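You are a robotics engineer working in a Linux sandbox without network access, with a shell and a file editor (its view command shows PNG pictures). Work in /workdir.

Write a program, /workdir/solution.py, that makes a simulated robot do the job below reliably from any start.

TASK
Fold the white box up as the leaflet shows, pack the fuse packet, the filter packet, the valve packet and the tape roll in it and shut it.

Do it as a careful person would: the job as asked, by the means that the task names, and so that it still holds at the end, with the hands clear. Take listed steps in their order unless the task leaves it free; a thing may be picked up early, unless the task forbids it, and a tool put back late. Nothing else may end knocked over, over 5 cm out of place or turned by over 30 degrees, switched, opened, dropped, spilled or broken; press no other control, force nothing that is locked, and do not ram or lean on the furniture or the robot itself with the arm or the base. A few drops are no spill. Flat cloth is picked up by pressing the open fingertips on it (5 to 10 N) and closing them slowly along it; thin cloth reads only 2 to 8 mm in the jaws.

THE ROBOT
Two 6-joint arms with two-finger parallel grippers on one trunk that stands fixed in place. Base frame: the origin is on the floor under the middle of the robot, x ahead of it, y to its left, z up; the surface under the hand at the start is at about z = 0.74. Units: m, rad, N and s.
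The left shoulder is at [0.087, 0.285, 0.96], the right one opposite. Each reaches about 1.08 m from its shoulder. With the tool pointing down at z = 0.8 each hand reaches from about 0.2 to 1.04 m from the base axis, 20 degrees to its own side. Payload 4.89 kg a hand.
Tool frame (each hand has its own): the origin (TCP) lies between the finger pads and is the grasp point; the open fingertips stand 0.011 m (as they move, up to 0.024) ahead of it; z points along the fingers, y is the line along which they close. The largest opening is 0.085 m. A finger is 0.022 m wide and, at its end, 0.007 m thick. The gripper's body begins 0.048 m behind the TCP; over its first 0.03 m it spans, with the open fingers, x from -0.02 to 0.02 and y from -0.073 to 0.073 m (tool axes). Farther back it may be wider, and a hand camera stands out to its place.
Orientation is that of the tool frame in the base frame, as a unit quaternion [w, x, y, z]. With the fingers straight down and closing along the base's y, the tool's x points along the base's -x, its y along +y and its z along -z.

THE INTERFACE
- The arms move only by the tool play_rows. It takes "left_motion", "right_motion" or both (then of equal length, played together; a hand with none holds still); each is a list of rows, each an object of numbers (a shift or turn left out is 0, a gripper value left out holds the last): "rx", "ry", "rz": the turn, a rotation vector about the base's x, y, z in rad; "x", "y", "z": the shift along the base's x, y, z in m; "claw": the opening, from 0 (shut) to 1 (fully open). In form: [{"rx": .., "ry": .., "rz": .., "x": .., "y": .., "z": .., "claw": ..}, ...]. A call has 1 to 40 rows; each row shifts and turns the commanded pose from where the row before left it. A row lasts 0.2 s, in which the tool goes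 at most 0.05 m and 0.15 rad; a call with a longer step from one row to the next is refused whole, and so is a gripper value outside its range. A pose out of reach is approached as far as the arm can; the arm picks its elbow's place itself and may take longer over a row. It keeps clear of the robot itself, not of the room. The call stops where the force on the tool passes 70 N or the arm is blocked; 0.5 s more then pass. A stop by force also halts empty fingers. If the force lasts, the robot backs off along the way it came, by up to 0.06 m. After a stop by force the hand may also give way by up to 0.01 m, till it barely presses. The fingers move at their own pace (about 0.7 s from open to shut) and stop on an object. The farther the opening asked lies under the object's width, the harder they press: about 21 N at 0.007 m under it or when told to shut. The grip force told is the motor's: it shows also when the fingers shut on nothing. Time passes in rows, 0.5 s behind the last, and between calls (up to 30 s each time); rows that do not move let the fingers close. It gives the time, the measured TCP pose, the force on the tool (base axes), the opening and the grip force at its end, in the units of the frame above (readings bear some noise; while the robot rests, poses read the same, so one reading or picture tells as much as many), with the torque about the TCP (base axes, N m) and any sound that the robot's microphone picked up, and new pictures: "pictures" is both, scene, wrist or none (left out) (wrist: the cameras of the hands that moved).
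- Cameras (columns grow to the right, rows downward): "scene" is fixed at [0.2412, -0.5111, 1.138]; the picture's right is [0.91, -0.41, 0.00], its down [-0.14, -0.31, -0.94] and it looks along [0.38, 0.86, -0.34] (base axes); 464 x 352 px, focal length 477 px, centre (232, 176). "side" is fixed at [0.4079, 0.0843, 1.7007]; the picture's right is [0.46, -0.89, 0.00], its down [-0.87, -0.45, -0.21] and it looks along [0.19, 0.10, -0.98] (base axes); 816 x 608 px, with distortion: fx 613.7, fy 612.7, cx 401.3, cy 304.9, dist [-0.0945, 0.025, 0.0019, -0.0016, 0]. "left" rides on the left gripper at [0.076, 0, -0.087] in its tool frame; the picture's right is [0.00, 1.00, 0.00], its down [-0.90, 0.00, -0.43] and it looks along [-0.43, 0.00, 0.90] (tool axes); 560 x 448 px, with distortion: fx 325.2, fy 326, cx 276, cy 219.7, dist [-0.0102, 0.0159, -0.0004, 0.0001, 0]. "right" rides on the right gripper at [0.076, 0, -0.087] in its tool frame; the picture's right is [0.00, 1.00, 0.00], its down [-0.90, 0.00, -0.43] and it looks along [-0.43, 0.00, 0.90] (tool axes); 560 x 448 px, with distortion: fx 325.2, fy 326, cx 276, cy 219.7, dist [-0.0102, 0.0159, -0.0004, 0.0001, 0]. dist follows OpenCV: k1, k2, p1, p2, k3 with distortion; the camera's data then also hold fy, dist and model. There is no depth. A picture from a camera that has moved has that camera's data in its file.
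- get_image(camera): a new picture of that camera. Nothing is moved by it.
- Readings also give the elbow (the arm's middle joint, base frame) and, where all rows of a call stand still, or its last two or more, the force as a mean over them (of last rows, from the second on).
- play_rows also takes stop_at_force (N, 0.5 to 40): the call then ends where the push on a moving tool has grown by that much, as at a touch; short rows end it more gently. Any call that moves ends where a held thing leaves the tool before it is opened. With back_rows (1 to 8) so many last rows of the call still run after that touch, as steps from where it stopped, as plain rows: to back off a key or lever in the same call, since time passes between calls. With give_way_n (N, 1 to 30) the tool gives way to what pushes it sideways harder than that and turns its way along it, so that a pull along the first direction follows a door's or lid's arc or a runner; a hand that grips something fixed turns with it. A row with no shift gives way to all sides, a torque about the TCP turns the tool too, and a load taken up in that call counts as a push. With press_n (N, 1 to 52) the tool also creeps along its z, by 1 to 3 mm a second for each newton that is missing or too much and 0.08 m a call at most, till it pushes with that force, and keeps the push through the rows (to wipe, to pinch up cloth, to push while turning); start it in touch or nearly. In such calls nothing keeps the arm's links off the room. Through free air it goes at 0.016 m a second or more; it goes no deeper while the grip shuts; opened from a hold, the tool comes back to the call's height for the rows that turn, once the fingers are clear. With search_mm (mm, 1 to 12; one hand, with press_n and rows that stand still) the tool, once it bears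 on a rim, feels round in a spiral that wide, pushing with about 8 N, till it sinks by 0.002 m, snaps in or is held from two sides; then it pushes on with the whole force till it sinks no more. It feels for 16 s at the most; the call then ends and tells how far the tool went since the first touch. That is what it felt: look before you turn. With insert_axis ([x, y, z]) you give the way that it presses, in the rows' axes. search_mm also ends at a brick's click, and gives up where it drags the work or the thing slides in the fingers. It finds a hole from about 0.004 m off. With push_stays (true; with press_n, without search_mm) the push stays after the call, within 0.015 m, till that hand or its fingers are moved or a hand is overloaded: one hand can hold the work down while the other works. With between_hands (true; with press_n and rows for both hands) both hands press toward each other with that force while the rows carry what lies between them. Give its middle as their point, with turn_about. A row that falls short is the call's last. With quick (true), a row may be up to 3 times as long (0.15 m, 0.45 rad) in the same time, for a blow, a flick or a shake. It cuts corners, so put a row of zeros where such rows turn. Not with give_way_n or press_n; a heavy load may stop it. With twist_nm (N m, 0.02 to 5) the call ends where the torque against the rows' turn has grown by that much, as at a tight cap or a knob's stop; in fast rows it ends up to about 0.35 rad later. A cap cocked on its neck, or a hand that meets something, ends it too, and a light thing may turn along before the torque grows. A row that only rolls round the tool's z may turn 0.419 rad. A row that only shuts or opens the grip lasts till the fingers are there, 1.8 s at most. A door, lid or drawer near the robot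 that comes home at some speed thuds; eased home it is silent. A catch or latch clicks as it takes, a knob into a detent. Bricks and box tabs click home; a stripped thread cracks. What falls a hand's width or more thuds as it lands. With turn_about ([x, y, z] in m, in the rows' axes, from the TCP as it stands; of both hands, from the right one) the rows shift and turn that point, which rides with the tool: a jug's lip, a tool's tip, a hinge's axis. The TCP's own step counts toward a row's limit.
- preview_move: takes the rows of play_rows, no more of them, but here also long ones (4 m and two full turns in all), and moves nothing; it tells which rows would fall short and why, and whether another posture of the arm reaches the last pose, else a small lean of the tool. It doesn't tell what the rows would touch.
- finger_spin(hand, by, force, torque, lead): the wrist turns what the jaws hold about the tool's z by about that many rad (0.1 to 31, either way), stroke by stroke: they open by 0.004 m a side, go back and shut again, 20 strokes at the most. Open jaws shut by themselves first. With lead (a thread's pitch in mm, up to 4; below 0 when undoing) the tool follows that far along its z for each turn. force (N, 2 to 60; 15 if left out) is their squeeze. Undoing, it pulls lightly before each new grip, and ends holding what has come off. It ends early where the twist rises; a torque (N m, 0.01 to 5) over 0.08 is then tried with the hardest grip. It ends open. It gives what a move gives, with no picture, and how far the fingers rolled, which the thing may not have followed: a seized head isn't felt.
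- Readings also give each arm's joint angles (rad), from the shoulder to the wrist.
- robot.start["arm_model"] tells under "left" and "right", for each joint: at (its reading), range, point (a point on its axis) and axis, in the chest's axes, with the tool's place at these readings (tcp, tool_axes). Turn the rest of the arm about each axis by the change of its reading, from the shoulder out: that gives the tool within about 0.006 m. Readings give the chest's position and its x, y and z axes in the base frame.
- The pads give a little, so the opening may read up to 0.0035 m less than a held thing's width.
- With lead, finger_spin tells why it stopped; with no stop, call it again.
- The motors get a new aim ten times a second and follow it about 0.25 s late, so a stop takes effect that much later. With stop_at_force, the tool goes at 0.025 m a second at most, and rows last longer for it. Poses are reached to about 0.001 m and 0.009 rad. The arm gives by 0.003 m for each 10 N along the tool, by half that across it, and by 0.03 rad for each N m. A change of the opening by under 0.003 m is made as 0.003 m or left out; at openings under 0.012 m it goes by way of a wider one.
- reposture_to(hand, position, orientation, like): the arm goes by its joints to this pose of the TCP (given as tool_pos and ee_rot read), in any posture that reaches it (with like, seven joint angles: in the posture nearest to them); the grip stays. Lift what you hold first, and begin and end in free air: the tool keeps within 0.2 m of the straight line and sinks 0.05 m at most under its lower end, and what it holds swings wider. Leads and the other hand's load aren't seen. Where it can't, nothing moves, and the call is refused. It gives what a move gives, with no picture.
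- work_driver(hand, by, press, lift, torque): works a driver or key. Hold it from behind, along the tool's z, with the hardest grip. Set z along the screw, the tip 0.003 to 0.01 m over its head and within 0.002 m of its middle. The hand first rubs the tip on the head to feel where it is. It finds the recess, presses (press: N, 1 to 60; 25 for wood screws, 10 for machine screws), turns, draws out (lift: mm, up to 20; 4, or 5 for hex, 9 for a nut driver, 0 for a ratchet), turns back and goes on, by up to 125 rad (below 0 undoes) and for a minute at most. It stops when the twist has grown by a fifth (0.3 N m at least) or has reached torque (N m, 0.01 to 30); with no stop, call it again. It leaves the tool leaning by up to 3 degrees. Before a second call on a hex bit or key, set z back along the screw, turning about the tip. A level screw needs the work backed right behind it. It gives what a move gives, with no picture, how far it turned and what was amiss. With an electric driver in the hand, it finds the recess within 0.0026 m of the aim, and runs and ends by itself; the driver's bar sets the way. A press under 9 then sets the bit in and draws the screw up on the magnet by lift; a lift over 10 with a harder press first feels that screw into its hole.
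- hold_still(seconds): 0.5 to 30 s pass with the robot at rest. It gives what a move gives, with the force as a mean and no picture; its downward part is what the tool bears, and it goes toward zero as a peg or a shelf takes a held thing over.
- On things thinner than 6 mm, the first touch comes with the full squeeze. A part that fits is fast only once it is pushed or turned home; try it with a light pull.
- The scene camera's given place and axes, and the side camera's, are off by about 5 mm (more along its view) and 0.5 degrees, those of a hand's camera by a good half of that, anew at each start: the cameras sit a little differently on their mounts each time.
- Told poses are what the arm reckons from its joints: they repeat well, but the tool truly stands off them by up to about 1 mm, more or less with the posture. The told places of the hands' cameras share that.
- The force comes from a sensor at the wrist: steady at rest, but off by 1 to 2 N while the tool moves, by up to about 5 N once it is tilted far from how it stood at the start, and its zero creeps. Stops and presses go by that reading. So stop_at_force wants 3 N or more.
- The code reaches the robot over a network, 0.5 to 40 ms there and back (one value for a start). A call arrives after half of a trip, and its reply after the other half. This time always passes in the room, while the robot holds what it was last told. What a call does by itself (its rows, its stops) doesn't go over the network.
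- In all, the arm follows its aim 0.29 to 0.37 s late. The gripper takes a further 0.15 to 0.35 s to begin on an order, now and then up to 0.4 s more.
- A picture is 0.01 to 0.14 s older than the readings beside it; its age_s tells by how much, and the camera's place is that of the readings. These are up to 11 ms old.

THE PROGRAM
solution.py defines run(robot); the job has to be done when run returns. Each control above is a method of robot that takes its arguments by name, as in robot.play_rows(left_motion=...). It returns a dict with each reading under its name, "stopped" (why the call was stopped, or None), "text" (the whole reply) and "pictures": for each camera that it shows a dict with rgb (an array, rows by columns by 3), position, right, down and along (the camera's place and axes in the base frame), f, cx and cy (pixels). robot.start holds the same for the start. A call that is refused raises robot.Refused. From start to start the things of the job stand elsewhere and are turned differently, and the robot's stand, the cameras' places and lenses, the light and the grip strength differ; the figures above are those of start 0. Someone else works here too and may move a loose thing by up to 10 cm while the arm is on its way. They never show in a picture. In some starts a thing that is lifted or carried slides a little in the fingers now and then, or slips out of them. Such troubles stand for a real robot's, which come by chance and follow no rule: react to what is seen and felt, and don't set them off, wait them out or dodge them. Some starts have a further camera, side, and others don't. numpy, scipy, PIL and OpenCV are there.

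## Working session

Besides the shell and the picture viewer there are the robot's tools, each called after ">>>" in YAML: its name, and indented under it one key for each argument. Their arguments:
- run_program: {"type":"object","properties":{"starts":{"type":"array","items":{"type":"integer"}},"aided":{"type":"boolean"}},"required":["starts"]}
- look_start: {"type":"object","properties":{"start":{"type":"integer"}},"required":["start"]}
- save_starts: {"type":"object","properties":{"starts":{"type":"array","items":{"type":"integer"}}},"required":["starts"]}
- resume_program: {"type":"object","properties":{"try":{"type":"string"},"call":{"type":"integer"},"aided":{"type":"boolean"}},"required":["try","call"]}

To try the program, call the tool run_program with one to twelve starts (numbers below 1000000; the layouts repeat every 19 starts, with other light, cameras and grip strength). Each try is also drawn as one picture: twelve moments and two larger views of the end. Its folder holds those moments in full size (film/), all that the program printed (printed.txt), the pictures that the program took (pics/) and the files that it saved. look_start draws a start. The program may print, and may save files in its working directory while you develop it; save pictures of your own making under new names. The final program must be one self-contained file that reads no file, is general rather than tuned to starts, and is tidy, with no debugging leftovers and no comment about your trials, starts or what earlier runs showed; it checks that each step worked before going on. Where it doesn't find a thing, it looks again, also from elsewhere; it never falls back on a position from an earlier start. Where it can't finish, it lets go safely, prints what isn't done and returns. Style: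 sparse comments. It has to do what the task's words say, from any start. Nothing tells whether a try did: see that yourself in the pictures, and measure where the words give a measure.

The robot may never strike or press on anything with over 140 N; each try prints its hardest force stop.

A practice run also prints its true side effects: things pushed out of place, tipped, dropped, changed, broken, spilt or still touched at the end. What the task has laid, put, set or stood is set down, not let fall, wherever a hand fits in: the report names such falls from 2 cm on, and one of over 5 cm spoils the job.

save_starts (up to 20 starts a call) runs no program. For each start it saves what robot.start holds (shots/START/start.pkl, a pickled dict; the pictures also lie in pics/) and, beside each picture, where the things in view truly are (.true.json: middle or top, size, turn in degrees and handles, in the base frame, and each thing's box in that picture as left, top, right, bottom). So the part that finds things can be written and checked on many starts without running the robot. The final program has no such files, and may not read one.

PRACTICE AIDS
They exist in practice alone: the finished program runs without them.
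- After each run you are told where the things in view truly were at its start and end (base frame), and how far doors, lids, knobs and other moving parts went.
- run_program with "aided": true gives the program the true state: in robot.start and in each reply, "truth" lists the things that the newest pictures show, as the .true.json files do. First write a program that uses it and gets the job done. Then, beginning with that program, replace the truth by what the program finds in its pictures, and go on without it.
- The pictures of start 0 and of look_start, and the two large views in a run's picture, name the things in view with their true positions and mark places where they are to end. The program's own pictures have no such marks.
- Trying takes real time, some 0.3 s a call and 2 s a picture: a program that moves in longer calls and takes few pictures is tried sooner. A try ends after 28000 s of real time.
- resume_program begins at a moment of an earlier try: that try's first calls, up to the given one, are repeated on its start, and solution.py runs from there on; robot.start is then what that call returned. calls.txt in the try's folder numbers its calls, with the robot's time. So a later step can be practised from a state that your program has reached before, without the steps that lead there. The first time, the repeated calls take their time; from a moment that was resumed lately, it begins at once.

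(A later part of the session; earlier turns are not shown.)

>>> run_program:
  starts: [1,5,7,8,10,12,13,14,16,17,18]
  aided: true

```text
start 1: the program ran to its end; ended at 1053 s after 377 calls; force stops 2, the hardest at 70 N; side effects: none; picture: runs/058_start1/film.png
truly, at the start (base frame, m): white box middle [0.448, 0.011, 0.741], turned 36.0 degrees; fuse packet middle [0.614, 0.26, 0.748], turned 2.0 degrees; white box inside top [0.447, 0.012, 0.743], turned 36.0 degrees; filter packet middle [0.671, 0.097, 0.749], turned 142.0 degrees; valve packet middle [0.737, 0.244, 0.749], turned -162.0 degrees; tape roll middle [0.703, -0.078, 0.748], turned 64.0 degrees; heater bar middle [0.708, -0.26, 0.746], turned 0.0 degrees; drip tray middle [0.708, -0.305, 0.747], turned 0.0 degrees; oblong gasket middle [0.708, -0.365, 0.746], turned 0.0 degrees; dark lid middle [0.708, -0.453, 0.752], turned 0.0 degrees; white box inner wall middle [0.542, -0.119, 0.741], turned to -0.0 degrees (shut 90.0, open 0.0); white box wall top middle [0.526, -0.097, 0.741], turned to -0.0 degrees (shut 90.0, open 0.0); white box front wall middle [0.51, -0.075, 0.741], turned to -0.0 degrees (shut 90.0, open 0.0); white box right front ear middle [0.605, -0.008, 0.741], turned to -0.0 degrees (shut 90.0, open 0.0); white box left front ear middle [0.418, -0.144, 0.741], turned to -0.0 degrees (shut 90.0, open 0.0); white box right lid wing middle [0.41, 0.242, 0.741], turned to 0.0 degrees (shut 90.0, open 0.0)
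truly, at the end (base frame, m): white box middle [0.429, -0.058, 0.741], turned 2.0 degrees; fuse packet middle [0.394, -0.023, 0.751], turned 92.0 degrees; white box inside top [0.429, -0.057, 0.743], turned 2.0 degrees; filter packet middle [0.462, -0.022, 0.752], turned -88.0 degrees; valve packet middle [0.396, -0.086, 0.752], turned -88.0 degrees; tape roll middle [0.463, -0.083, 0.751], turned 159.0 degrees; white box wall top middle [0.432, -0.137, 0.79], turned to 87.7 degrees (shut 90.0, open 0.0); white box lid middle [0.428, -0.051, 0.788], turned to 93.7 degrees (shut 90.0, open 0.0); white box inner wall middle [0.431, -0.133, 0.766], turned to 91.4 degrees (shut 90.0, open 0.0); white box front wall middle [0.432, -0.14, 0.766], turned to 89.4 degrees (shut 90.0, open 0.0); white box lid flap middle [0.431, -0.129, 0.766], turned to 86.0 degrees (shut 90.0, open 0.0); white box left front ear middle [0.37, -0.139, 0.765], turned to 89.6 degrees (shut 90.0, open 0.0); white box right front ear middle [0.493, -0.134, 0.765], turned to 89.6 degrees (shut 90.0, open 0.0); white box left lid wing middle [0.343, -0.057, 0.769], turned to 94.4 degrees (shut 90.0, open 0.0); white box right lid wing middle [0.514, -0.051, 0.769], turned to 94.6 degrees (shut 90.0, open 0.0); white box left side middle [0.337, -0.062, 0.766], turned to 90.6 degrees (shut 90.0, open 0.0)
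truly, parts that move: white box inner wall turns from 90 (shut) to 0 (open) degrees: -0 at the start, -0 to 151.2 on the way, 91.4 at the end; white box wall top turns from 90 (shut) to 0 (open) degrees: -0 at the start, -0.1 to 89.8 on the way, 87.7 at the end; white box front wall turns from 90 (shut) to 0 (open) degrees: -0 at the start, -0 to 90.7 on the way, 89.4 at the end; white box right front ear turns from 90 (shut) to 0 (open) degrees: -0 at the start, -68.4 to 155.4 on the way, 89.6 at the end; white box left front ear turns from 90 (shut) to 0 (open) degrees: -0 at the start, -68.3 to 148.3 on the way, 89.6 at the end; white box right lid wing turns from 90 (shut) to 0 (open) degrees: 0 at the start, 0 to 160.3 on the way, 94.6 at the end; white box right back ear turns from 90 (shut) to 0 (open) degrees: 0 at the start, -68.4 to 158.2 on the way, 91.2 at the end; white box right side turns from 90 (shut) to 0 (open) degrees: 0 at the start, 0 to 157.7 on the way, 90.7 at the end
Interrupted: stopped in row 7 (left hand): the force on the tool passed its limit at 70 N (the readings are from after the stop); the commanded pose is now the measured one [175]
Interrupted: stopped in row 7 (left hand): the force on the tool passed its limit at 70 N (the readings are from after the stop); the commanded pose is now the measured one [184]
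Interrupted: the grip missed the fuse packet [306]
DONE 1053.2 [377] [0, 0, 1, 5, 2, 3, 2, 4, 1, 1, 1]

start 5: the program ran to its end; ended at 714 s after 267 calls; force stops 0; side effects: none; picture: runs/058_start5/film.png
truly, at the start (base frame, m): white box middle [0.392, 0.095, 0.741], turned -25.0 degrees; fuse packet middle [0.682, 0.346, 0.748], turned -97.0 degrees; white box inside top [0.393, 0.096, 0.743], turned -25.0 degrees; filter packet middle [0.572, -0.084, 0.749], turned -21.0 degrees; valve packet middle [0.621, 0.132, 0.749], turned -173.0 degrees; tape roll middle [0.589, 0.005, 0.748], turned 108.0 degrees; white box lid flap middle [0.519, 0.369, 0.741], turned to 0.0 degrees (shut 90.0, open 0.0); white box lid middle [0.479, 0.282, 0.741], turned to 0.0 degrees (shut 90.0, open 0.0); white box left lid wing middle [0.385, 0.329, 0.741], turned to 0.0 degrees (shut 90.0, open 0.0); heater bar middle [0.608, -0.26, 0.746], turned 0.0 degrees; white box right lid wing middle [0.576, 0.241, 0.741], turned to 0.0 degrees (shut 90.0, open 0.0); drip tray middle [0.608, -0.305, 0.747], turned 0.0 degrees; oblong gasket middle [0.608, -0.365, 0.746], turned 0.0 degrees; white box back wall middle [0.437, 0.191, 0.741], turned to -0.0 degrees (shut 90.0, open 0.0); box leaflet middle [0.771, 0.068, 0.873], turned -87.0 degrees; white box left back ear middle [0.332, 0.239, 0.741], turned to 0.0 degrees (shut 90.0, open 0.0)
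truly, at the end (base frame, m): white box middle [0.389, -0.051, 0.741], turned 3.0 degrees; fuse packet middle [0.303, -0.351, 0.748], turned -179.0 degrees; white box inside top [0.389, -0.05, 0.743], turned 3.0 degrees; filter packet middle [0.439, -0.344, 0.749], turned 1.0 degrees; valve packet middle [0.359, -0.27, 0.749], turned -180.0 degrees; tape roll middle [0.439, -0.27, 0.748], turned 111.0 degrees; white box left front ear middle [0.331, -0.132, 0.765], turned to 89.6 degrees (shut 90.0, open 0.0); white box wall top middle [0.393, -0.13, 0.79], turned to 78.8 degrees (shut 90.0, open 0.0); white box front wall middle [0.393, -0.133, 0.766], turned to 89.5 degrees (shut 90.0, open 0.0); white box inner wall middle [0.393, -0.126, 0.767], turned to 100.1 degrees (shut 90.0, open 0.0); white box lid flap middle [0.378, 0.177, 0.893], turned to 61.4 degrees (shut 90.0, open 0.0); white box right front ear middle [0.455, -0.127, 0.765], turned to 89.6 degrees (shut 90.0, open 0.0); white box left side middle [0.298, -0.056, 0.766], turned to 90.4 degrees (shut 90.0, open 0.0); oblong gasket middle [0.608, -0.365, 0.746], turned 0.0 degrees; drip tray middle [0.608, -0.305, 0.747], turned 0.0 degrees; white box right lid wing middle [0.467, 0.118, 0.84], turned to 94.8 degrees (shut 90.0, open 0.0)
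truly, parts that move: white box lid flap turns from 90 (shut) to 0 (open) degrees: 0 at the start, 0 to 112.3 on the way, 61.4 at the end; white box lid turns from 90 (shut) to 0 (open) degrees: 0 at the start, -0.7 to 10.2 on the way, 0.2 at the end; white box left lid wing turns from 90 (shut) to 0 (open) degrees: 0 at the start, 0 to 160.4 on the way, 94.6 at the end; white box right lid wing turns from 90 (shut) to 0 (open) degrees: 0 at the start, 0 to 160.7 on the way, 94.8 at the end; white box back wall turns from 90 (shut) to 0 (open) degrees: -0 at the start, -0.8 to 90.7 on the way, 41.2 at the end; white box left back ear turns from 90 (shut) to 0 (open) degrees: 0 at the start, -68.6 to 158.4 on the way, 92.8 at the end; white box right side turns from 90 (shut) to 0 (open) degrees: 0 at the start, 0 to 157.6 on the way, 90.4 at the end; white box right front ear turns from 90 (shut) to 0 (open) degrees: -0 at the start, -68.1 to 157 on the way, 89.6 at the end
Interrupted: the grip missed the fuse packet [241]
Interrupted: out of reach [246]
Interrupted: out of reach [250]
Interrupted: out of reach [254]
Interrupted: out of reach [258]
Interrupted: out of reach [262]
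Interrupted: out of reach [266]
STOPPED the fuse packet could not be moved [267] [0, 0, 1, 2, 2, 1, 2, 4, 1, 0]

start 7: the program ran to its end; ended at 817 s after 302 calls; force stops 0; side effects: none; picture: runs/058_start7/film.png
truly, at the start (base frame, m): white box middle [0.414, 0.131, 0.741], turned 14.0 degrees; fuse packet middle [0.631, 0.253, 0.748], turned 87.0 degrees; white box inside top [0.413, 0.132, 0.743], turned 14.0 degrees; filter packet middle [0.588, 0.351, 0.749], turned -116.0 degrees; valve packet middle [0.623, 0.124, 0.749], turned -61.0 degrees; tape roll middle [0.585, -0.11, 0.748], turned 32.0 degrees; white box right lid wing middle [0.466, 0.359, 0.741], turned to 0.0 degrees (shut 90.0, open 0.0); white box right back ear middle [0.501, 0.26, 0.741], turned to 0.0 degrees (shut 90.0, open 0.0); white box lid middle [0.365, 0.331, 0.741], turned to 0.0 degrees (shut 90.0, open 0.0); white box back wall middle [0.389, 0.233, 0.741], turned to -0.0 degrees (shut 90.0, open 0.0); white box inner wall middle [0.452, -0.025, 0.741], turned to 0.0 degrees (shut 90.0, open 0.0); heater bar middle [0.608, -0.26, 0.746], turned 0.0 degrees; white box wall top middle [0.445, 0.001, 0.741], turned to -0.0 degrees (shut 90.0, open 0.0); white box lid flap middle [0.342, 0.424, 0.741], turned to 0.0 degrees (shut 90.0, open 0.0); white box right side middle [0.526, 0.158, 0.741], turned to 0.0 degrees (shut 90.0, open 0.0); white box right front ear middle [0.552, 0.054, 0.741], turned to -0.0 degrees (shut 90.0, open 0.0)
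truly, at the end (base frame, m): white box middle [0.386, -0.056, 0.741], turned 2.0 degrees; fuse packet middle [0.353, -0.023, 0.751], turned 92.0 degrees; white box inside top [0.386, -0.054, 0.743], turned 2.0 degrees; filter packet middle [0.419, -0.021, 0.752], turned -88.0 degrees; valve packet middle [0.355, -0.084, 0.752], turned 92.0 degrees; tape roll middle [0.42, -0.083, 0.751], turned 114.0 degrees; white box wall top middle [0.389, -0.135, 0.79], turned to 78.1 degrees (shut 90.0, open 0.0); white box lid middle [0.386, -0.049, 0.788], turned to 93.8 degrees (shut 90.0, open 0.0); white box inner wall middle [0.389, -0.131, 0.767], turned to 100.8 degrees (shut 90.0, open 0.0); white box front wall middle [0.389, -0.138, 0.766], turned to 89.5 degrees (shut 90.0, open 0.0); white box lid flap middle [0.388, -0.126, 0.766], turned to 86.0 degrees (shut 90.0, open 0.0); white box left front ear middle [0.327, -0.136, 0.765], turned to 89.6 degrees (shut 90.0, open 0.0); white box right front ear middle [0.451, -0.133, 0.765], turned to 89.6 degrees (shut 90.0, open 0.0); white box left lid wing middle [0.301, -0.054, 0.769], turned to 94.6 degrees (shut 90.0, open 0.0); white box right lid wing middle [0.472, -0.049, 0.769], turned to 94.4 degrees (shut 90.0, open 0.0); white box left side middle [0.295, -0.059, 0.766], turned to 90.7 degrees (shut 90.0, open 0.0)
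truly, parts that move: white box right lid wing turns from 90 (shut) to 0 (open) degrees: 0 at the start, 0 to 160.2 on the way, 94.4 at the end; white box right back ear turns from 90 (shut) to 0 (open) degrees: 0 at the start, -68.3 to 158.9 on the way, 91.3 at the end; white box lid turns from 90 (shut) to 0 (open) degrees: 0 at the start, -0.7 to 93.8 on the way, 93.8 at the end; white box back wall turns from 90 (shut) to 0 (open) degrees: -0 at the start, -1.2 to 91.1 on the way, 87.6 at the end; white box inner wall turns from 90 (shut) to 0 (open) degrees: 0 at the start, 0 to 150.7 on the way, 100.8 at the end; white box wall top turns from 90 (shut) to 0 (open) degrees: -0 at the start, -0 to 80.2 on the way, 78.1 at the end; white box lid flap turns from 90 (shut) to 0 (open) degrees: 0 at the start, 0 to 116.9 on the way, 86 at the end; white box right side turns from 90 (shut) to 0 (open) degrees: 0 at the start, 0 to 157.6 on the way, 90.7 at the end
Interrupted: the grip missed the tape roll [10]
DONE 817.1 [302] [0, 0, 1, 2, 2, 1, 2, 3, 1, 1, 1]

start 8: the program ran to its end; ended at 812 s after 293 calls; force stops 0; side effects: none; picture: runs/058_start8/film.png
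truly, at the start (base frame, m): white box middle [0.449, -0.001, 0.741], turned -28.0 degrees; fuse packet middle [0.665, 0.106, 0.751], turned -42.0 degrees; white box inside top [0.45, 0.0, 0.743], turned -28.0 degrees; filter packet middle [0.673, 0.198, 0.752], turned -87.0 degrees; valve packet middle [0.651, 0.321, 0.749], turned -158.0 degrees; tape roll middle [0.63, -0.086, 0.748], turned 123.0 degrees; white box right front ear middle [0.5, -0.151, 0.741], turned to 0.0 degrees (shut 90.0, open 0.0); heater bar middle [0.708, -0.26, 0.746], turned 0.0 degrees; white box right side middle [0.551, -0.056, 0.741], turned to 0.0 degrees (shut 90.0, open 0.0); drip tray middle [0.708, -0.305, 0.747], turned 0.0 degrees; white box lid flap middle [0.592, 0.265, 0.741], turned to -0.0 degrees (shut 90.0, open 0.0); oblong gasket middle [0.708, -0.365, 0.746], turned 0.0 degrees; white box front wall middle [0.399, -0.094, 0.741], turned to 0.0 degrees (shut 90.0, open 0.0); white box wall top middle [0.386, -0.119, 0.741], turned to 0.0 degrees (shut 90.0, open 0.0); white box inner wall middle [0.374, -0.142, 0.741], turned to 0.0 degrees (shut 90.0, open 0.0); white box right back ear middle [0.601, 0.037, 0.741], turned to 0.0 degrees (shut 90.0, open 0.0)
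truly, at the end (base frame, m): white box middle [0.435, -0.058, 0.741], turned 2.0 degrees; fuse packet middle [0.4, -0.023, 0.751], turned 91.0 degrees; white box inside top [0.435, -0.056, 0.743], turned 2.0 degrees; filter packet middle [0.467, -0.021, 0.752], turned 92.0 degrees; valve packet middle [0.403, -0.086, 0.752], turned -88.0 degrees; tape roll middle [0.468, -0.084, 0.751], turned -147.0 degrees; white box wall top middle [0.438, -0.137, 0.79], turned to 77.3 degrees (shut 90.0, open 0.0); white box lid middle [0.435, -0.051, 0.787], turned to 94.0 degrees (shut 90.0, open 0.0); white box inner wall middle [0.438, -0.133, 0.767], turned to 101.6 degrees (shut 90.0, open 0.0); white box front wall middle [0.438, -0.14, 0.766], turned to 89.6 degrees (shut 90.0, open 0.0); white box lid flap middle [0.437, -0.128, 0.765], turned to 85.7 degrees (shut 90.0, open 0.0); white box left front ear middle [0.376, -0.138, 0.765], turned to 89.6 degrees (shut 90.0, open 0.0); white box right front ear middle [0.5, -0.135, 0.765], turned to 89.6 degrees (shut 90.0, open 0.0); white box left lid wing middle [0.35, -0.056, 0.769], turned to 94.2 degrees (shut 90.0, open 0.0); white box right lid wing middle [0.52, -0.051, 0.769], turned to 95.5 degrees (shut 90.0, open 0.0); white box left side middle [0.344, -0.061, 0.766], turned to 90.5 degrees (shut 90.0, open 0.0)
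truly, parts that move: white box right front ear turns from 90 (shut) to 0 (open) degrees: 0 at the start, -68.7 to 154.8 on the way, 89.6 at the end; white box right side turns from 90 (shut) to 0 (open) degrees: 0 at the start, 0 to 157.8 on the way, 90.6 at the end; white box lid flap turns from 90 (shut) to 0 (open) degrees: -0 at the start, -0 to 112.8 on the way, 85.7 at the end; white box front wall turns from 90 (shut) to 0 (open) degrees: 0 at the start, 0 to 90.7 on the way, 89.6 at the end; white box wall top turns from 90 (shut) to 0 (open) degrees: 0 at the start, 0 to 80 on the way, 77.3 at the end; white box inner wall turns from 90 (shut) to 0 (open) degrees: 0 at the start, 0 to 151.3 on the way, 101.6 at the end; white box right back ear turns from 90 (shut) to 0 (open) degrees: 0 at the start, -68.6 to 157.8 on the way, 90.8 at the end; white box lid turns from 90 (shut) to 0 (open) degrees: 0 at the start, -0.6 to 94 on the way, 94 at the end
DONE 812.3 [293] [0, 0, 1, 2, 2, 1, 2, 3, 1, 1, 1]

start 10: the program ran to its end; ended at 802 s after 292 calls; force stops 0; side effects: none; picture: runs/058_start10/film.png
truly, at the start (base frame, m): white box middle [0.5, 0.081, 0.741], turned -32.0 degrees; fuse packet middle [0.736, 0.429, 0.748], turned 60.0 degrees; white box inside top [0.501, 0.082, 0.743], turned -32.0 degrees; filter packet middle [0.699, 0.126, 0.751], turned -60.0 degrees; valve packet middle [0.651, 0.301, 0.752], turned 128.0 degrees; tape roll middle [0.722, 0.046, 0.748], turned -158.0 degrees; white box right front ear middle [0.54, -0.072, 0.741], turned to -0.0 degrees (shut 90.0, open 0.0); white box left lid wing middle [0.523, 0.314, 0.741], turned to 0.0 degrees (shut 90.0, open 0.0); white box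 right side middle [0.598, 0.019, 0.741], turned to -0.0 degrees (shut 90.0, open 0.0); white box front wall middle [0.444, -0.008, 0.741], turned to -0.0 degrees (shut 90.0, open 0.0); white box wall top middle [0.429, -0.032, 0.741], turned to 0.0 degrees (shut 90.0, open 0.0); white box inner wall middle [0.414, -0.054, 0.741], turned to 0.0 degrees (shut 90.0, open 0.0); white box lid middle [0.611, 0.255, 0.741], turned to -0.0 degrees (shut 90.0, open 0.0); white box left back ear middle [0.459, 0.232, 0.741], turned to 0.0 degrees (shut 90.0, open 0.0); white box lid flap middle [0.662, 0.336, 0.741], turned to 0.0 degrees (shut 90.0, open 0.0); heater bar middle [0.708, -0.21, 0.746], turned 0.0 degrees
truly, at the end (base frame, m): white box middle [0.435, -0.059, 0.741], turned 2.0 degrees; fuse packet middle [0.404, -0.028, 0.751], turned 92.0 degrees; white box inside top [0.435, -0.058, 0.743], turned 2.0 degrees; filter packet middle [0.468, -0.025, 0.752], turned 92.0 degrees; valve packet middle [0.405, -0.091, 0.752], turned -88.0 degrees; tape roll middle [0.472, -0.089, 0.751], turned -65.0 degrees; white box wall top middle [0.438, -0.138, 0.79], turned to 78.5 degrees (shut 90.0, open 0.0); white box lid middle [0.435, -0.052, 0.788], turned to 93.7 degrees (shut 90.0, open 0.0); white box inner wall middle [0.438, -0.134, 0.767], turned to 100.5 degrees (shut 90.0, open 0.0); white box lid flap middle [0.438, -0.129, 0.766], turned to 86.0 degrees (shut 90.0, open 0.0); white box front wall middle [0.438, -0.141, 0.766], turned to 89.5 degrees (shut 90.0, open 0.0); white box right front ear middle [0.5, -0.136, 0.765], turned to 89.6 degrees (shut 90.0, open 0.0); white box left front ear middle [0.376, -0.14, 0.765], turned to 89.6 degrees (shut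 90.0, open 0.0); white box right lid wing middle [0.521, -0.052, 0.769], turned to 95.0 degrees (shut 90.0, open 0.0); white box left lid wing middle [0.35, -0.058, 0.769], turned to 94.8 degrees (shut 90.0, open 0.0); white box right side middle [0.527, -0.056, 0.766], turned to 90.6 degrees (shut 90.0, open 0.0)
truly, parts that move: white box right front ear turns from 90 (shut) to 0 (open) degrees: -0 at the start, -68.5 to 160.2 on the way, 89.6 at the end; white box left lid wing turns from 90 (shut) to 0 (open) degrees: 0 at the start, 0 to 160.7 on the way, 94.8 at the end; white box right side turns from 90 (shut) to 0 (open) degrees: -0 at the start, -0 to 157.7 on the way, 90.6 at the end; white box front wall turns from 90 (shut) to 0 (open) degrees: -0 at the start, -0.1 to 90.6 on the way, 89.5 at the end; white box wall top turns from 90 (shut) to 0 (open) degrees: 0 at the start, -0.1 to 80.7 on the way, 78.5 at the end; white box inner wall turns from 90 (shut) to 0 (open) degrees: 0 at the start, 0 to 152 on the way, 100.5 at the end; white box lid turns from 90 (shut) to 0 (open) degrees: -0 at the start, -0.5 to 93.7 on the way, 93.7 at the end; white box left back ear turns from 90 (shut) to 0 (open) degrees: 0 at the start, -68 to 159.5 on the way, 90.8 at the end
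DONE 802.2 [292] [0, 0, 1, 2, 2, 1, 2, 3, 1, 1, 1]

start 12: the program ran to its end; ended at 816 s after 296 calls; force stops 0; side effects: none; picture: runs/058_start12/film.png
truly, at the start (base frame, m): white box middle [0.405, 0.164, 0.742], turned -20.0 degrees; fuse packet middle [0.678, 0.267, 0.748], turned -9.0 degrees; white box inside top [0.405, 0.166, 0.743], turned -20.0 degrees; filter packet middle [0.636, 0.176, 0.749], turned -105.0 degrees; valve packet middle [0.605, 0.015, 0.749], turned -141.0 degrees; tape roll middle [0.62, -0.07, 0.748], turned 53.0 degrees; heater bar middle [0.658, -0.21, 0.746], turned 0.0 degrees; drip tray middle [0.658, -0.255, 0.747], turned 0.0 degrees; oblong gasket middle [0.658, -0.315, 0.746], turned 0.0 degrees; dark lid middle [0.658, -0.402, 0.752], turned 0.0 degrees; white box right lid wing middle [0.575, 0.326, 0.741], turned to 0.0 degrees (shut 90.0, open 0.0); white box lid flap middle [0.507, 0.449, 0.741], turned to -0.0 degrees (shut 90.0, open 0.0); white box lid middle [0.474, 0.358, 0.741], turned to 0.1 degrees (shut 90.0, open 0.0); white box right front ear middle [0.477, 0.024, 0.742], turned to 0.0 degrees (shut 90.0, open 0.0); white box right back ear middle [0.549, 0.224, 0.742], turned to -0.0 degrees (shut 90.0, open 0.0); white box back wall middle [0.441, 0.264, 0.742], turned to -0.1 degrees (shut 90.0, open 0.0)
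truly, at the end (base frame, m): white box middle [0.387, -0.054, 0.741], turned 2.0 degrees; fuse packet middle [0.354, -0.02, 0.751], turned 91.0 degrees; white box inside top [0.387, -0.052, 0.743], turned 2.0 degrees; filter packet middle [0.419, -0.018, 0.752], turned -89.0 degrees; valve packet middle [0.355, -0.081, 0.752], turned -89.0 degrees; tape roll middle [0.421, -0.079, 0.751], turned 148.0 degrees; white box wall top middle [0.39, -0.132, 0.79], turned to 80.3 degrees (shut 90.0, open 0.0); white box lid middle [0.387, -0.047, 0.788], turned to 93.8 degrees (shut 90.0, open 0.0); white box inner wall middle [0.39, -0.129, 0.767], turned to 98.8 degrees (shut 90.0, open 0.0); white box front wall middle [0.39, -0.136, 0.766], turned to 89.5 degrees (shut 90.0, open 0.0); white box lid flap middle [0.39, -0.124, 0.766], turned to 85.9 degrees (shut 90.0, open 0.0); white box left front ear middle [0.328, -0.134, 0.765], turned to 89.6 degrees (shut 90.0, open 0.0); white box right front ear middle [0.452, -0.13, 0.765], turned to 89.6 degrees (shut 90.0, open 0.0); white box left lid wing middle [0.302, -0.052, 0.769], turned to 94.1 degrees (shut 90.0, open 0.0); white box right lid wing middle [0.473, -0.047, 0.769], turned to 95.2 degrees (shut 90.0, open 0.0); white box left side middle [0.296, -0.057, 0.766], turned to 90.6 degrees (shut 90.0, open 0.0)
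truly, parts that move: white box right lid wing turns from 90 (shut) to 0 (open) degrees: 0 at the start, 0 to 161.2 on the way, 95.2 at the end; white box lid flap turns from 90 (shut) to 0 (open) degrees: -0 at the start, -0 to 116.4 on the way, 85.9 at the end; white box lid turns from 90 (shut) to 0 (open) degrees: 0.1 at the start, -0.3 to 93.8 on the way, 93.8 at the end; white box right front ear turns from 90 (shut) to 0 (open) degrees: 0 at the start, -68.5 to 156.8 on the way, 89.6 at the end; white box right back ear turns from 90 (shut) to 0 (open) degrees: -0 at the start, -68.4 to 158.3 on the way, 91.1 at the end; white box back wall turns from 90 (shut) to 0 (open) degrees: -0.1 at the start, -0.6 to 91 on the way, 87.6 at the end; white box left lid wing turns from 90 (shut) to 0 (open) degrees: 0 at the start, 0 to 159.7 on the way, 94.1 at the end; white box right side turns from 90 (shut) to 0 (open) degrees: -0 at the start, -0 to 157.7 on the way, 90.8 at the end
DONE 816.4 [296] [0, 0, 1, 2, 2, 1, 2, 3, 1, 1, 1]

start 13: the program ran to its end; ended at 384 s after 130 calls; force stops 0; side effects: none; picture: runs/058_start13/film.png
truly, at the start (base frame, m): white box middle [0.491, -0.001, 0.741], turned 3.0 degrees; fuse packet middle [0.68, 0.265, 0.748], turned 163.0 degrees; white box inside top [0.491, 0.0, 0.743], turned 3.0 degrees; filter packet middle [0.684, 0.393, 0.749], turned -49.0 degrees; valve packet middle [0.695, 0.132, 0.749], turned 81.0 degrees; tape roll middle [0.729, 0.034, 0.748], turned 121.0 degrees; white box front wall middle [0.497, -0.107, 0.741], turned to -0.0 degrees (shut 90.0, open 0.0); white box right front ear middle [0.612, -0.102, 0.741], turned to -0.0 degrees (shut 90.0, open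 0.0); white box wall top middle [0.499, -0.134, 0.741], turned to -0.0 degrees (shut 90.0, open 0.0); white box lid flap middle [0.473, 0.3, 0.741], turned to 0.0 degrees (shut 90.0, open 0.0); white box inner wall middle [0.5, -0.161, 0.741], turned to 0.0 degrees (shut 90.0, open 0.0); white box right side middle [0.606, 0.005, 0.741], turned to 0.0 degrees (shut 90.0, open 0.0); white box right lid wing middle [0.584, 0.214, 0.741], turned to 0.0 degrees (shut 90.0, open 0.0); white box left front ear middle [0.382, -0.115, 0.741], turned to -0.0 degrees (shut 90.0, open 0.0); white box lid middle [0.479, 0.205, 0.741], turned to 0.0 degrees (shut 90.0, open 0.0); white box left side middle [0.375, -0.008, 0.741], turned to 0.0 degrees (shut 90.0, open 0.0)
truly, at the end (base frame, m): white box middle [0.43, 0.025, 0.741], turned 5.0 degrees; fuse packet middle [0.361, -0.345, 0.748], turned 180.0 degrees; white box inside top [0.429, 0.027, 0.743], turned 5.0 degrees; filter packet middle [0.44, -0.345, 0.749], turned 0.0 degrees; valve packet middle [0.361, -0.271, 0.749], turned 0.0 degrees; tape roll middle [0.441, -0.27, 0.748], turned 120.0 degrees; white box front wall middle [0.439, -0.081, 0.742], turned to 0.6 degrees (shut 90.0, open 0.0); white box wall top middle [0.441, -0.108, 0.742], turned to -0.1 degrees (shut 90.0, open 0.0); white box right front ear middle [0.546, -0.067, 0.766], turned to -36.8 degrees (shut 90.0, open 0.0); white box lid middle [0.412, 0.23, 0.742], turned to -0.1 degrees (shut 90.0, open 0.0); white box lid flap middle [0.404, 0.326, 0.742], turned to 0.0 degrees (shut 90.0, open 0.0); white box inner wall middle [0.443, -0.135, 0.742], turned to -0.0 degrees (shut 90.0, open 0.0); white box right side middle [0.52, 0.032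, 0.766], turned to 91.9 degrees (shut 90.0, open 0.0); white box right lid wing middle [0.517, 0.242, 0.742], turned to 0.0 degrees (shut 90.0, open 0.0); white box left front ear middle [0.324, -0.092, 0.742], turned to 0.3 degrees (shut 90.0, open 0.0); white box left lid wing middle [0.307, 0.225, 0.742], turned to 0.0 degrees (shut 90.0, open 0.0)
truly, parts that move: white box front wall turns from 90 (shut) to 0 (open) degrees: -0 at the start, -0 to 1.1 on the way, 0.6 at the end; white box right front ear turns from 90 (shut) to 0 (open) degrees: -0 at the start, -69 to -0 on the way, -36.8 at the end; white box wall top turns from 90 (shut) to 0 (open) degrees: -0 at the start, -0.1 to -0 on the way, -0.1 at the end; white box lid flap turns from 90 (shut) to 0 (open) degrees: 0 at the start, 0 to 0 on the way, 0 at the end; white box inner wall turns from 90 (shut) to 0 (open) degrees: 0 at the start, 0 to 0 on the way, -0 at the end; white box right side turns from 90 (shut) to 0 (open) degrees: 0 at the start, 0 to 157.9 on the way, 91.9 at the end; white box right lid wing turns from 90 (shut) to 0 (open) degrees: 0 at the start, 0 to 0 on the way, 0 at the end; white box left front ear turns from 90 (shut) to 0 (open) degrees: -0 at the start, -0 to 0.6 on the way, 0.3 at the end
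STOPPED it did not take after several tries [130] [0, 0, 1, 5]

start 14: the program ran to its end; ended at 792 s after 300 calls; force stops 0; side effects: none; picture: runs/058_start14/film.png
truly, at the start (base frame, m): white box middle [0.401, 0.11, 0.741], turned 1.0 degrees; fuse packet middle [0.582, 0.367, 0.748], turned 32.0 degrees; white box inside top [0.401, 0.112, 0.743], turned 1.0 degrees; filter packet middle [0.608, 0.212, 0.749], turned 19.0 degrees; valve packet middle [0.627, 0.138, 0.749], turned 66.0 degrees; tape roll middle [0.601, 0.048, 0.748], turned 57.0 degrees; white box right front ear middle [0.519, 0.005, 0.741], turned to -0.0 degrees (shut 90.0, open 0.0); white box right lid wing middle [0.502, 0.322, 0.741], turned to 0.0 degrees (shut 90.0, open 0.0); white box lid middle [0.397, 0.317, 0.741], turned to 0.0 degrees (shut 90.0, open 0.0); white box right side middle [0.517, 0.113, 0.741], turned to 0.0 degrees (shut 90.0, open 0.0); white box lid flap middle [0.395, 0.413, 0.741], turned to 0.0 degrees (shut 90.0, open 0.0); white box right back ear middle [0.514, 0.218, 0.741], turned to 0.0 degrees (shut 90.0, open 0.0); white box back wall middle [0.399, 0.216, 0.741], turned to -0.0 degrees (shut 90.0, open 0.0); white box front wall middle [0.403, 0.005, 0.741], turned to -0.0 degrees (shut 90.0, open 0.0); white box wall top middle [0.404, -0.023, 0.741], turned to -0.0 degrees (shut 90.0, open 0.0); white box inner wall middle [0.404, -0.05, 0.741], turned to 0.0 degrees (shut 90.0, open 0.0)
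truly, at the end (base frame, m): white box middle [0.39, -0.059, 0.741], turned 2.0 degrees; fuse packet middle [0.356, -0.024, 0.751], turned 92.0 degrees; white box inside top [0.39, -0.057, 0.743], turned 2.0 degrees; filter packet middle [0.421, -0.022, 0.752], turned 92.0 degrees; valve packet middle [0.358, -0.09, 0.752], turned 92.0 degrees; tape roll middle [0.424, -0.087, 0.751], turned 152.0 degrees; white box wall top middle [0.393, -0.138, 0.79], turned to 77.3 degrees (shut 90.0, open 0.0); white box lid middle [0.389, -0.052, 0.788], turned to 93.8 degrees (shut 90.0, open 0.0); white box inner wall middle [0.393, -0.134, 0.767], turned to 101.7 degrees (shut 90.0, open 0.0); white box front wall middle [0.393, -0.141, 0.766], turned to 89.6 degrees (shut 90.0, open 0.0); white box lid flap middle [0.392, -0.129, 0.766], turned to 85.9 degrees (shut 90.0, open 0.0); white box right front ear middle [0.455, -0.135, 0.765], turned to 89.6 degrees (shut 90.0, open 0.0); white box left front ear middle [0.331, -0.14, 0.765], turned to 89.6 degrees (shut 90.0, open 0.0); white box right lid wing middle [0.475, -0.052, 0.769], turned to 95.0 degrees (shut 90.0, open 0.0); white box left lid wing middle [0.304, -0.058, 0.769], turned to 94.4 degrees (shut 90.0, open 0.0); white box right side middle [0.481, -0.056, 0.766], turned to 90.6 degrees (shut 90.0, open 0.0)
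truly, parts that move: white box right front ear turns from 90 (shut) to 0 (open) degrees: -0 at the start, -69.6 to 159.2 on the way, 89.6 at the end; white box right lid wing turns from 90 (shut) to 0 (open) degrees: 0 at the start, 0 to 161 on the way, 95 at the end; white box lid turns from 90 (shut) to 0 (open) degrees: 0 at the start, -0.6 to 93.8 on the way, 93.8 at the end; white box right side turns from 90 (shut) to 0 (open) degrees: 0 at the start, 0 to 158 on the way, 90.6 at the end; white box lid flap turns from 90 (shut) to 0 (open) degrees: 0 at the start, 0 to 116.6 on the way, 85.9 at the end; white box right back ear turns from 90 (shut) to 0 (open) degrees: 0 at the start, -69.5 to 158.7 on the way, 91.2 at the end; white box back wall turns from 90 (shut) to 0 (open) degrees: -0 at the start, -0.5 to 91 on the way, 87.6 at the end; white box front wall turns from 90 (shut) to 0 (open) degrees: -0 at the start, -0 to 90.7 on the way, 89.6 at the end
Interrupted: the grip missed the filter packet [240]
DONE 792.1 [300] [0, 0, 1, 2, 2, 1, 2, 3, 1, 1, 1]

start 16: the program ran to its end; ended at 678 s after 252 calls; force stops 0; side effects: none; picture: runs/058_start16/film.png
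truly, at the start (base frame, m): white box middle [0.417, 0.121, 0.741], turned 14.0 degrees; fuse packet middle [0.604, 0.38, 0.748], turned 118.0 degrees; white box inside top [0.417, 0.122, 0.743], turned 14.0 degrees; filter packet middle [0.653, 0.228, 0.749], turned 114.0 degrees; valve packet middle [0.667, 0.079, 0.749], turned -65.0 degrees; tape roll middle [0.586, -0.057, 0.748], turned -131.0 degrees; white box right lid wing middle [0.467, 0.35, 0.741], turned to 0.0 degrees (shut 90.0, open 0.0); white box right back ear middle [0.503, 0.251, 0.741], turned to 0.0 degrees (shut 90.0, open 0.0); white box right front ear middle [0.556, 0.046, 0.741], turned to -0.0 degrees (shut 90.0, open 0.0); white box inner wall middle [0.457, -0.034, 0.741], turned to 0.0 degrees (shut 90.0, open 0.0); white box wall top middle [0.451, -0.008, 0.741], turned to -0.0 degrees (shut 90.0, open 0.0); white box front wall middle [0.444, 0.018, 0.741], turned to -0.0 degrees (shut 90.0, open 0.0); white box lid middle [0.366, 0.32, 0.741], turned to 0.0 degrees (shut 90.0, open 0.0); box leaflet middle [0.837, 0.169, 0.873], turned -98.0 degrees; white box right side middle [0.529, 0.15, 0.741], turned to 0.0 degrees (shut 90.0, open 0.0); white box lid flap middle [0.342, 0.413, 0.741], turned to 0.0 degrees (shut 90.0, open 0.0)
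truly, at the end (base frame, m): white box middle [0.386, -0.053, 0.741], turned 2.0 degrees; fuse packet middle [0.288, -0.35, 0.748], turned -180.0 degrees; white box inside top [0.386, -0.052, 0.743], turned 2.0 degrees; filter packet middle [0.438, -0.346, 0.749], turned -180.0 degrees; valve packet middle [0.359, -0.27, 0.749], turned 0.0 degrees; tape roll middle [0.44, -0.27, 0.748], turned -131.0 degrees; white box left front ear middle [0.327, -0.134, 0.765], turned to 89.6 degrees (shut 90.0, open 0.0); white box wall top middle [0.389, -0.132, 0.79], turned to 77.8 degrees (shut 90.0, open 0.0); white box front wall middle [0.389, -0.135, 0.766], turned to 89.6 degrees (shut 90.0, open 0.0); white box inner wall middle [0.389, -0.128, 0.767], turned to 101.2 degrees (shut 90.0, open 0.0); white box lid flap middle [0.378, 0.175, 0.893], turned to 61.5 degrees (shut 90.0, open 0.0); white box right front ear middle [0.451, -0.129, 0.765], turned to 89.6 degrees (shut 90.0, open 0.0); white box left side middle [0.295, -0.056, 0.766], turned to 90.7 degrees (shut 90.0, open 0.0); white box right lid wing middle [0.466, 0.115, 0.84], turned to 95.0 degrees (shut 90.0, open 0.0); white box lid middle [0.38, 0.122, 0.824], turned to 0.2 degrees (shut 90.0, open 0.0); white box right side middle [0.478, -0.05, 0.766], turned to 90.7 degrees (shut 90.0, open 0.0)
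truly, parts that move: white box right lid wing turns from 90 (shut) to 0 (open) degrees: 0 at the start, 0 to 160.9 on the way, 95 at the end; white box right back ear turns from 90 (shut) to 0 (open) degrees: 0 at the start, -68 to 157.8 on the way, 92.4 at the end; white box right front ear turns from 90 (shut) to 0 (open) degrees: -0 at the start, -68 to 160.4 on the way, 89.6 at the end; white box inner wall turns from 90 (shut) to 0 (open) degrees: 0 at the start, 0 to 152.1 on the way, 101.2 at the end; white box wall top turns from 90 (shut) to 0 (open) degrees: -0 at the start, -0 to 80 on the way, 77.8 at the end; white box front wall turns from 90 (shut) to 0 (open) degrees: -0 at the start, -0.1 to 90.6 on the way, 89.6 at the end; white box lid turns from 90 (shut) to 0 (open) degrees: 0 at the start, -0.7 to 13 on the way, 0.2 at the end; white box right side turns from 90 (shut) to 0 (open) degrees: 0 at the start, 0 to 157.6 on the way, 90.7 at the end
Interrupted: the grip missed the fuse packet [229]
Interrupted: out of reach [234]
Interrupted: out of reach [238]
Interrupted: out of reach [241]
Interrupted: out of reach [245]
Interrupted: out of reach [248]
Interrupted: out of reach [251]
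STOPPED the fuse packet could not be moved [252] [0, 0, 1, 2, 2, 1, 2, 3, 1, 0]

start 17: the program ran to its end; ended at 880 s after 321 calls; force stops 3, the hardest at 70 N; side effects: none; picture: runs/058_start17/film.png
truly, at the start (base frame, m): white box middle [0.41, 0.055, 0.741], turned -17.0 degrees; fuse packet middle [0.651, 0.225, 0.748], turned 108.0 degrees; white box inside top [0.411, 0.057, 0.743], turned -17.0 degrees; filter packet middle [0.616, 0.136, 0.749], turned -94.0 degrees; valve packet middle [0.609, 0.409, 0.749], turned 175.0 degrees; tape roll middle [0.63, 0.005, 0.748], turned 67.0 degrees; heater bar middle [0.658, -0.21, 0.746], turned 0.0 degrees; drip tray middle [0.658, -0.255, 0.747], turned 0.0 degrees; oblong gasket middle [0.658, -0.315, 0.746], turned 0.0 degrees; white box right front ear middle [0.489, -0.082, 0.741], turned to -0.0 degrees (shut 90.0, open 0.0); white box right side middle [0.521, 0.021, 0.741], turned to 0.0 degrees (shut 90.0, open 0.0); dark lid middle [0.658, -0.402, 0.752], turned 0.0 degrees; white box lid flap middle [0.5, 0.344, 0.741], turned to 0.0 degrees (shut 90.0, open 0.0); white box wall top middle [0.371, -0.072, 0.741], turned to -0.0 degrees (shut 90.0, open 0.0); white box front wall middle [0.379, -0.046, 0.741], turned to -0.0 degrees (shut 90.0, open 0.0); white box inner wall middle [0.363, -0.098, 0.741], turned to 0.0 degrees (shut 90.0, open 0.0)
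truly, at the end (base frame, m): white box middle [0.383, -0.056, 0.741], turned 2.0 degrees; fuse packet middle [0.349, -0.026, 0.751], turned -88.0 degrees; white box inside top [0.383, -0.054, 0.743], turned 2.0 degrees; filter packet middle [0.415, -0.024, 0.752], turned -88.0 degrees; valve packet middle [0.352, -0.089, 0.752], turned -87.0 degrees; tape roll middle [0.418, -0.087, 0.751], turned 160.0 degrees; white box wall top middle [0.386, -0.134, 0.79], turned to 77.7 degrees (shut 90.0, open 0.0); white box inner wall middle [0.386, -0.131, 0.767], turned to 101.2 degrees (shut 90.0, open 0.0); white box lid middle [0.382, -0.049, 0.787], turned to 94.1 degrees (shut 90.0, open 0.0); white box front wall middle [0.386, -0.138, 0.766], turned to 89.6 degrees (shut 90.0, open 0.0); white box lid flap middle [0.385, -0.126, 0.765], turned to 85.6 degrees (shut 90.0, open 0.0); white box right front ear middle [0.448, -0.132, 0.765], turned to 89.6 degrees (shut 90.0, open 0.0); white box left front ear middle [0.324, -0.137, 0.765], turned to 89.6 degrees (shut 90.0, open 0.0); white box right lid wing middle [0.468, -0.048, 0.769], turned to 95.3 degrees (shut 90.0, open 0.0); white box left lid wing middle [0.297, -0.055, 0.769], turned to 94.4 degrees (shut 90.0, open 0.0); white box right side middle [0.474, -0.052, 0.766], turned to 90.7 degrees (shut 90.0, open 0.0)
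truly, parts that move: white box right front ear turns from 90 (shut) to 0 (open) degrees: -0 at the start, -68.4 to 156.9 on the way, 89.6 at the end; white box right side turns from 90 (shut) to 0 (open) degrees: 0 at the start, 0 to 157.7 on the way, 90.7 at the end; white box lid flap turns from 90 (shut) to 0 (open) degrees: 0 at the start, 0 to 114.2 on the way, 85.6 at the end; white box wall top turns from 90 (shut) to 0 (open) degrees: -0 at the start, -0 to 80.3 on the way, 77.7 at the end; white box front wall turns from 90 (shut) to 0 (open) degrees: -0 at the start, -0 to 90.7 on the way, 89.6 at the end; white box inner wall turns from 90 (shut) to 0 (open) degrees: 0 at the start, 0 to 151.2 on the way, 101.2 at the end; white box right lid wing turns from 90 (shut) to 0 (open) degrees: 0 at the start, 0 to 161.5 on the way, 95.3 at the end; white box lid turns from 90 (shut) to 0 (open) degrees: 0 at the start, -0.7 to 94.1 on the way, 94.1 at the end
Interrupted: stopped in row 8 (left hand): the force on the tool passed its limit at 70 N (the readings are from after the stop); the commanded pose is now the measured one [131]
Interrupted: stopped in row 9 (left hand): the force on the tool passed its limit at 70 N (the readings are from after the stop); the commanded pose is now the measured one [140]
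Interrupted: stopped in row 8 (left hand): the force on the tool passed its limit at 70 N (the readings are from after the stop); the commanded pose is now the measured one [149]
DONE 880.1 [321] [0, 0, 1, 2, 2, 4, 2, 3, 1, 1, 1]

start 18: the program ran to its end; ended at 857 s after 313 calls; force stops 1, the hardest at 70 N; side effects: none; picture: runs/058_start18/film.png
truly, at the start (base frame, m): white box middle [0.434, -0.002, 0.741], turned 23.0 degrees; fuse packet middle [0.696, 0.258, 0.748], turned -150.0 degrees; white box inside top [0.433, 0.0, 0.743], turned 23.0 degrees; filter packet middle [0.558, 0.216, 0.749], turned 79.0 degrees; valve packet middle [0.643, 0.127, 0.749], turned -60.0 degrees; tape roll middle [0.726, 0.164, 0.748], turned 1.0 degrees; white box right lid wing middle [0.447, 0.233, 0.741], turned to 0.0 degrees (shut 90.0, open 0.0); white box right front ear middle [0.582, -0.054, 0.741], turned to -0.0 degrees (shut 90.0, open 0.0); white box wall top middle [0.487, -0.124, 0.741], turned to -0.0 degrees (shut 90.0, open 0.0); white box inner wall middle [0.498, -0.148, 0.741], turned to 0.0 degrees (shut 90.0, open 0.0); white box front wall middle [0.476, -0.099, 0.741], turned to -0.0 degrees (shut 90.0, open 0.0); white box right back ear middle [0.498, 0.141, 0.741], turned to 0.0 degrees (shut 90.0, open 0.0); white box right side middle [0.54, 0.045, 0.741], turned to 0.0 degrees (shut 90.0, open 0.0); heater bar middle [0.658, -0.26, 0.746], turned 0.0 degrees; white box left front ear middle [0.371, -0.146, 0.741], turned to -0.0 degrees (shut 90.0, open 0.0); white box lid middle [0.352, 0.188, 0.741], turned to 0.0 degrees (shut 90.0, open 0.0)
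truly, at the end (base frame, m): white box middle [0.387, -0.06, 0.741], turned 2.0 degrees; fuse packet middle [0.353, -0.025, 0.751], turned -88.0 degrees; white box inside top [0.387, -0.058, 0.743], turned 2.0 degrees; filter packet middle [0.419, -0.023, 0.752], turned 92.0 degrees; valve packet middle [0.355, -0.089, 0.752], turned 92.0 degrees; tape roll middle [0.422, -0.085, 0.751], turned 93.0 degrees; white box wall top middle [0.39, -0.139, 0.79], turned to 77.7 degrees (shut 90.0, open 0.0); white box lid middle [0.387, -0.053, 0.787], turned to 93.9 degrees (shut 90.0, open 0.0); white box inner wall middle [0.39, -0.135, 0.767], turned to 101.3 degrees (shut 90.0, open 0.0); white box front wall middle [0.39, -0.142, 0.766], turned to 89.6 degrees (shut 90.0, open 0.0); white box lid flap middle [0.39, -0.13, 0.766], turned to 85.8 degrees (shut 90.0, open 0.0); white box left front ear middle [0.328, -0.141, 0.765], turned to 89.6 degrees (shut 90.0, open 0.0); white box right front ear middle [0.452, -0.136, 0.765], turned to 89.6 degrees (shut 90.0, open 0.0); white box left lid wing middle [0.302, -0.059, 0.769], turned to 94.6 degrees (shut 90.0, open 0.0); white box right lid wing middle [0.473, -0.053, 0.769], turned to 94.6 degrees (shut 90.0, open 0.0); white box left side middle [0.296, -0.063, 0.766], turned to 90.7 degrees (shut 90.0, open 0.0)
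truly, parts that move: white box right lid wing turns from 90 (shut) to 0 (open) degrees: 0 at the start, 0 to 160.4 on the way, 94.6 at the end; white box right front ear turns from 90 (shut) to 0 (open) degrees: -0 at the start, -66.6 to 154.6 on the way, 89.6 at the end; white box wall top turns from 90 (shut) to 0 (open) degrees: -0 at the start, -0 to 80 on the way, 77.7 at the end; white box inner wall turns from 90 (shut) to 0 (open) degrees: 0 at the start, 0 to 151.2 on the way, 101.3 at the end; white box front wall turns from 90 (shut) to 0 (open) degrees: -0 at the start, -0 to 90.7 on the way, 89.6 at the end; white box right back ear turns from 90 (shut) to 0 (open) degrees: 0 at the start, -66.5 to 161 on the way, 90.8 at the end; white box right side turns from 90 (shut) to 0 (open) degrees: 0 at the start, 0 to 157.2 on the way, 90.7 at the end; white box left front ear turns from 90 (shut) to 0 (open) degrees: -0 at the start, -68 to 149.2 on the way, 89.6 at the end
Interrupted: stopped in row 4 (left hand): the force on the tool passed its limit at 70 N (the readings are from after the stop); the commanded pose is now the measured one [126]
DONE 857.2 [313] [0, 0, 1, 2, 2, 2, 2, 4, 1, 1, 1]
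```

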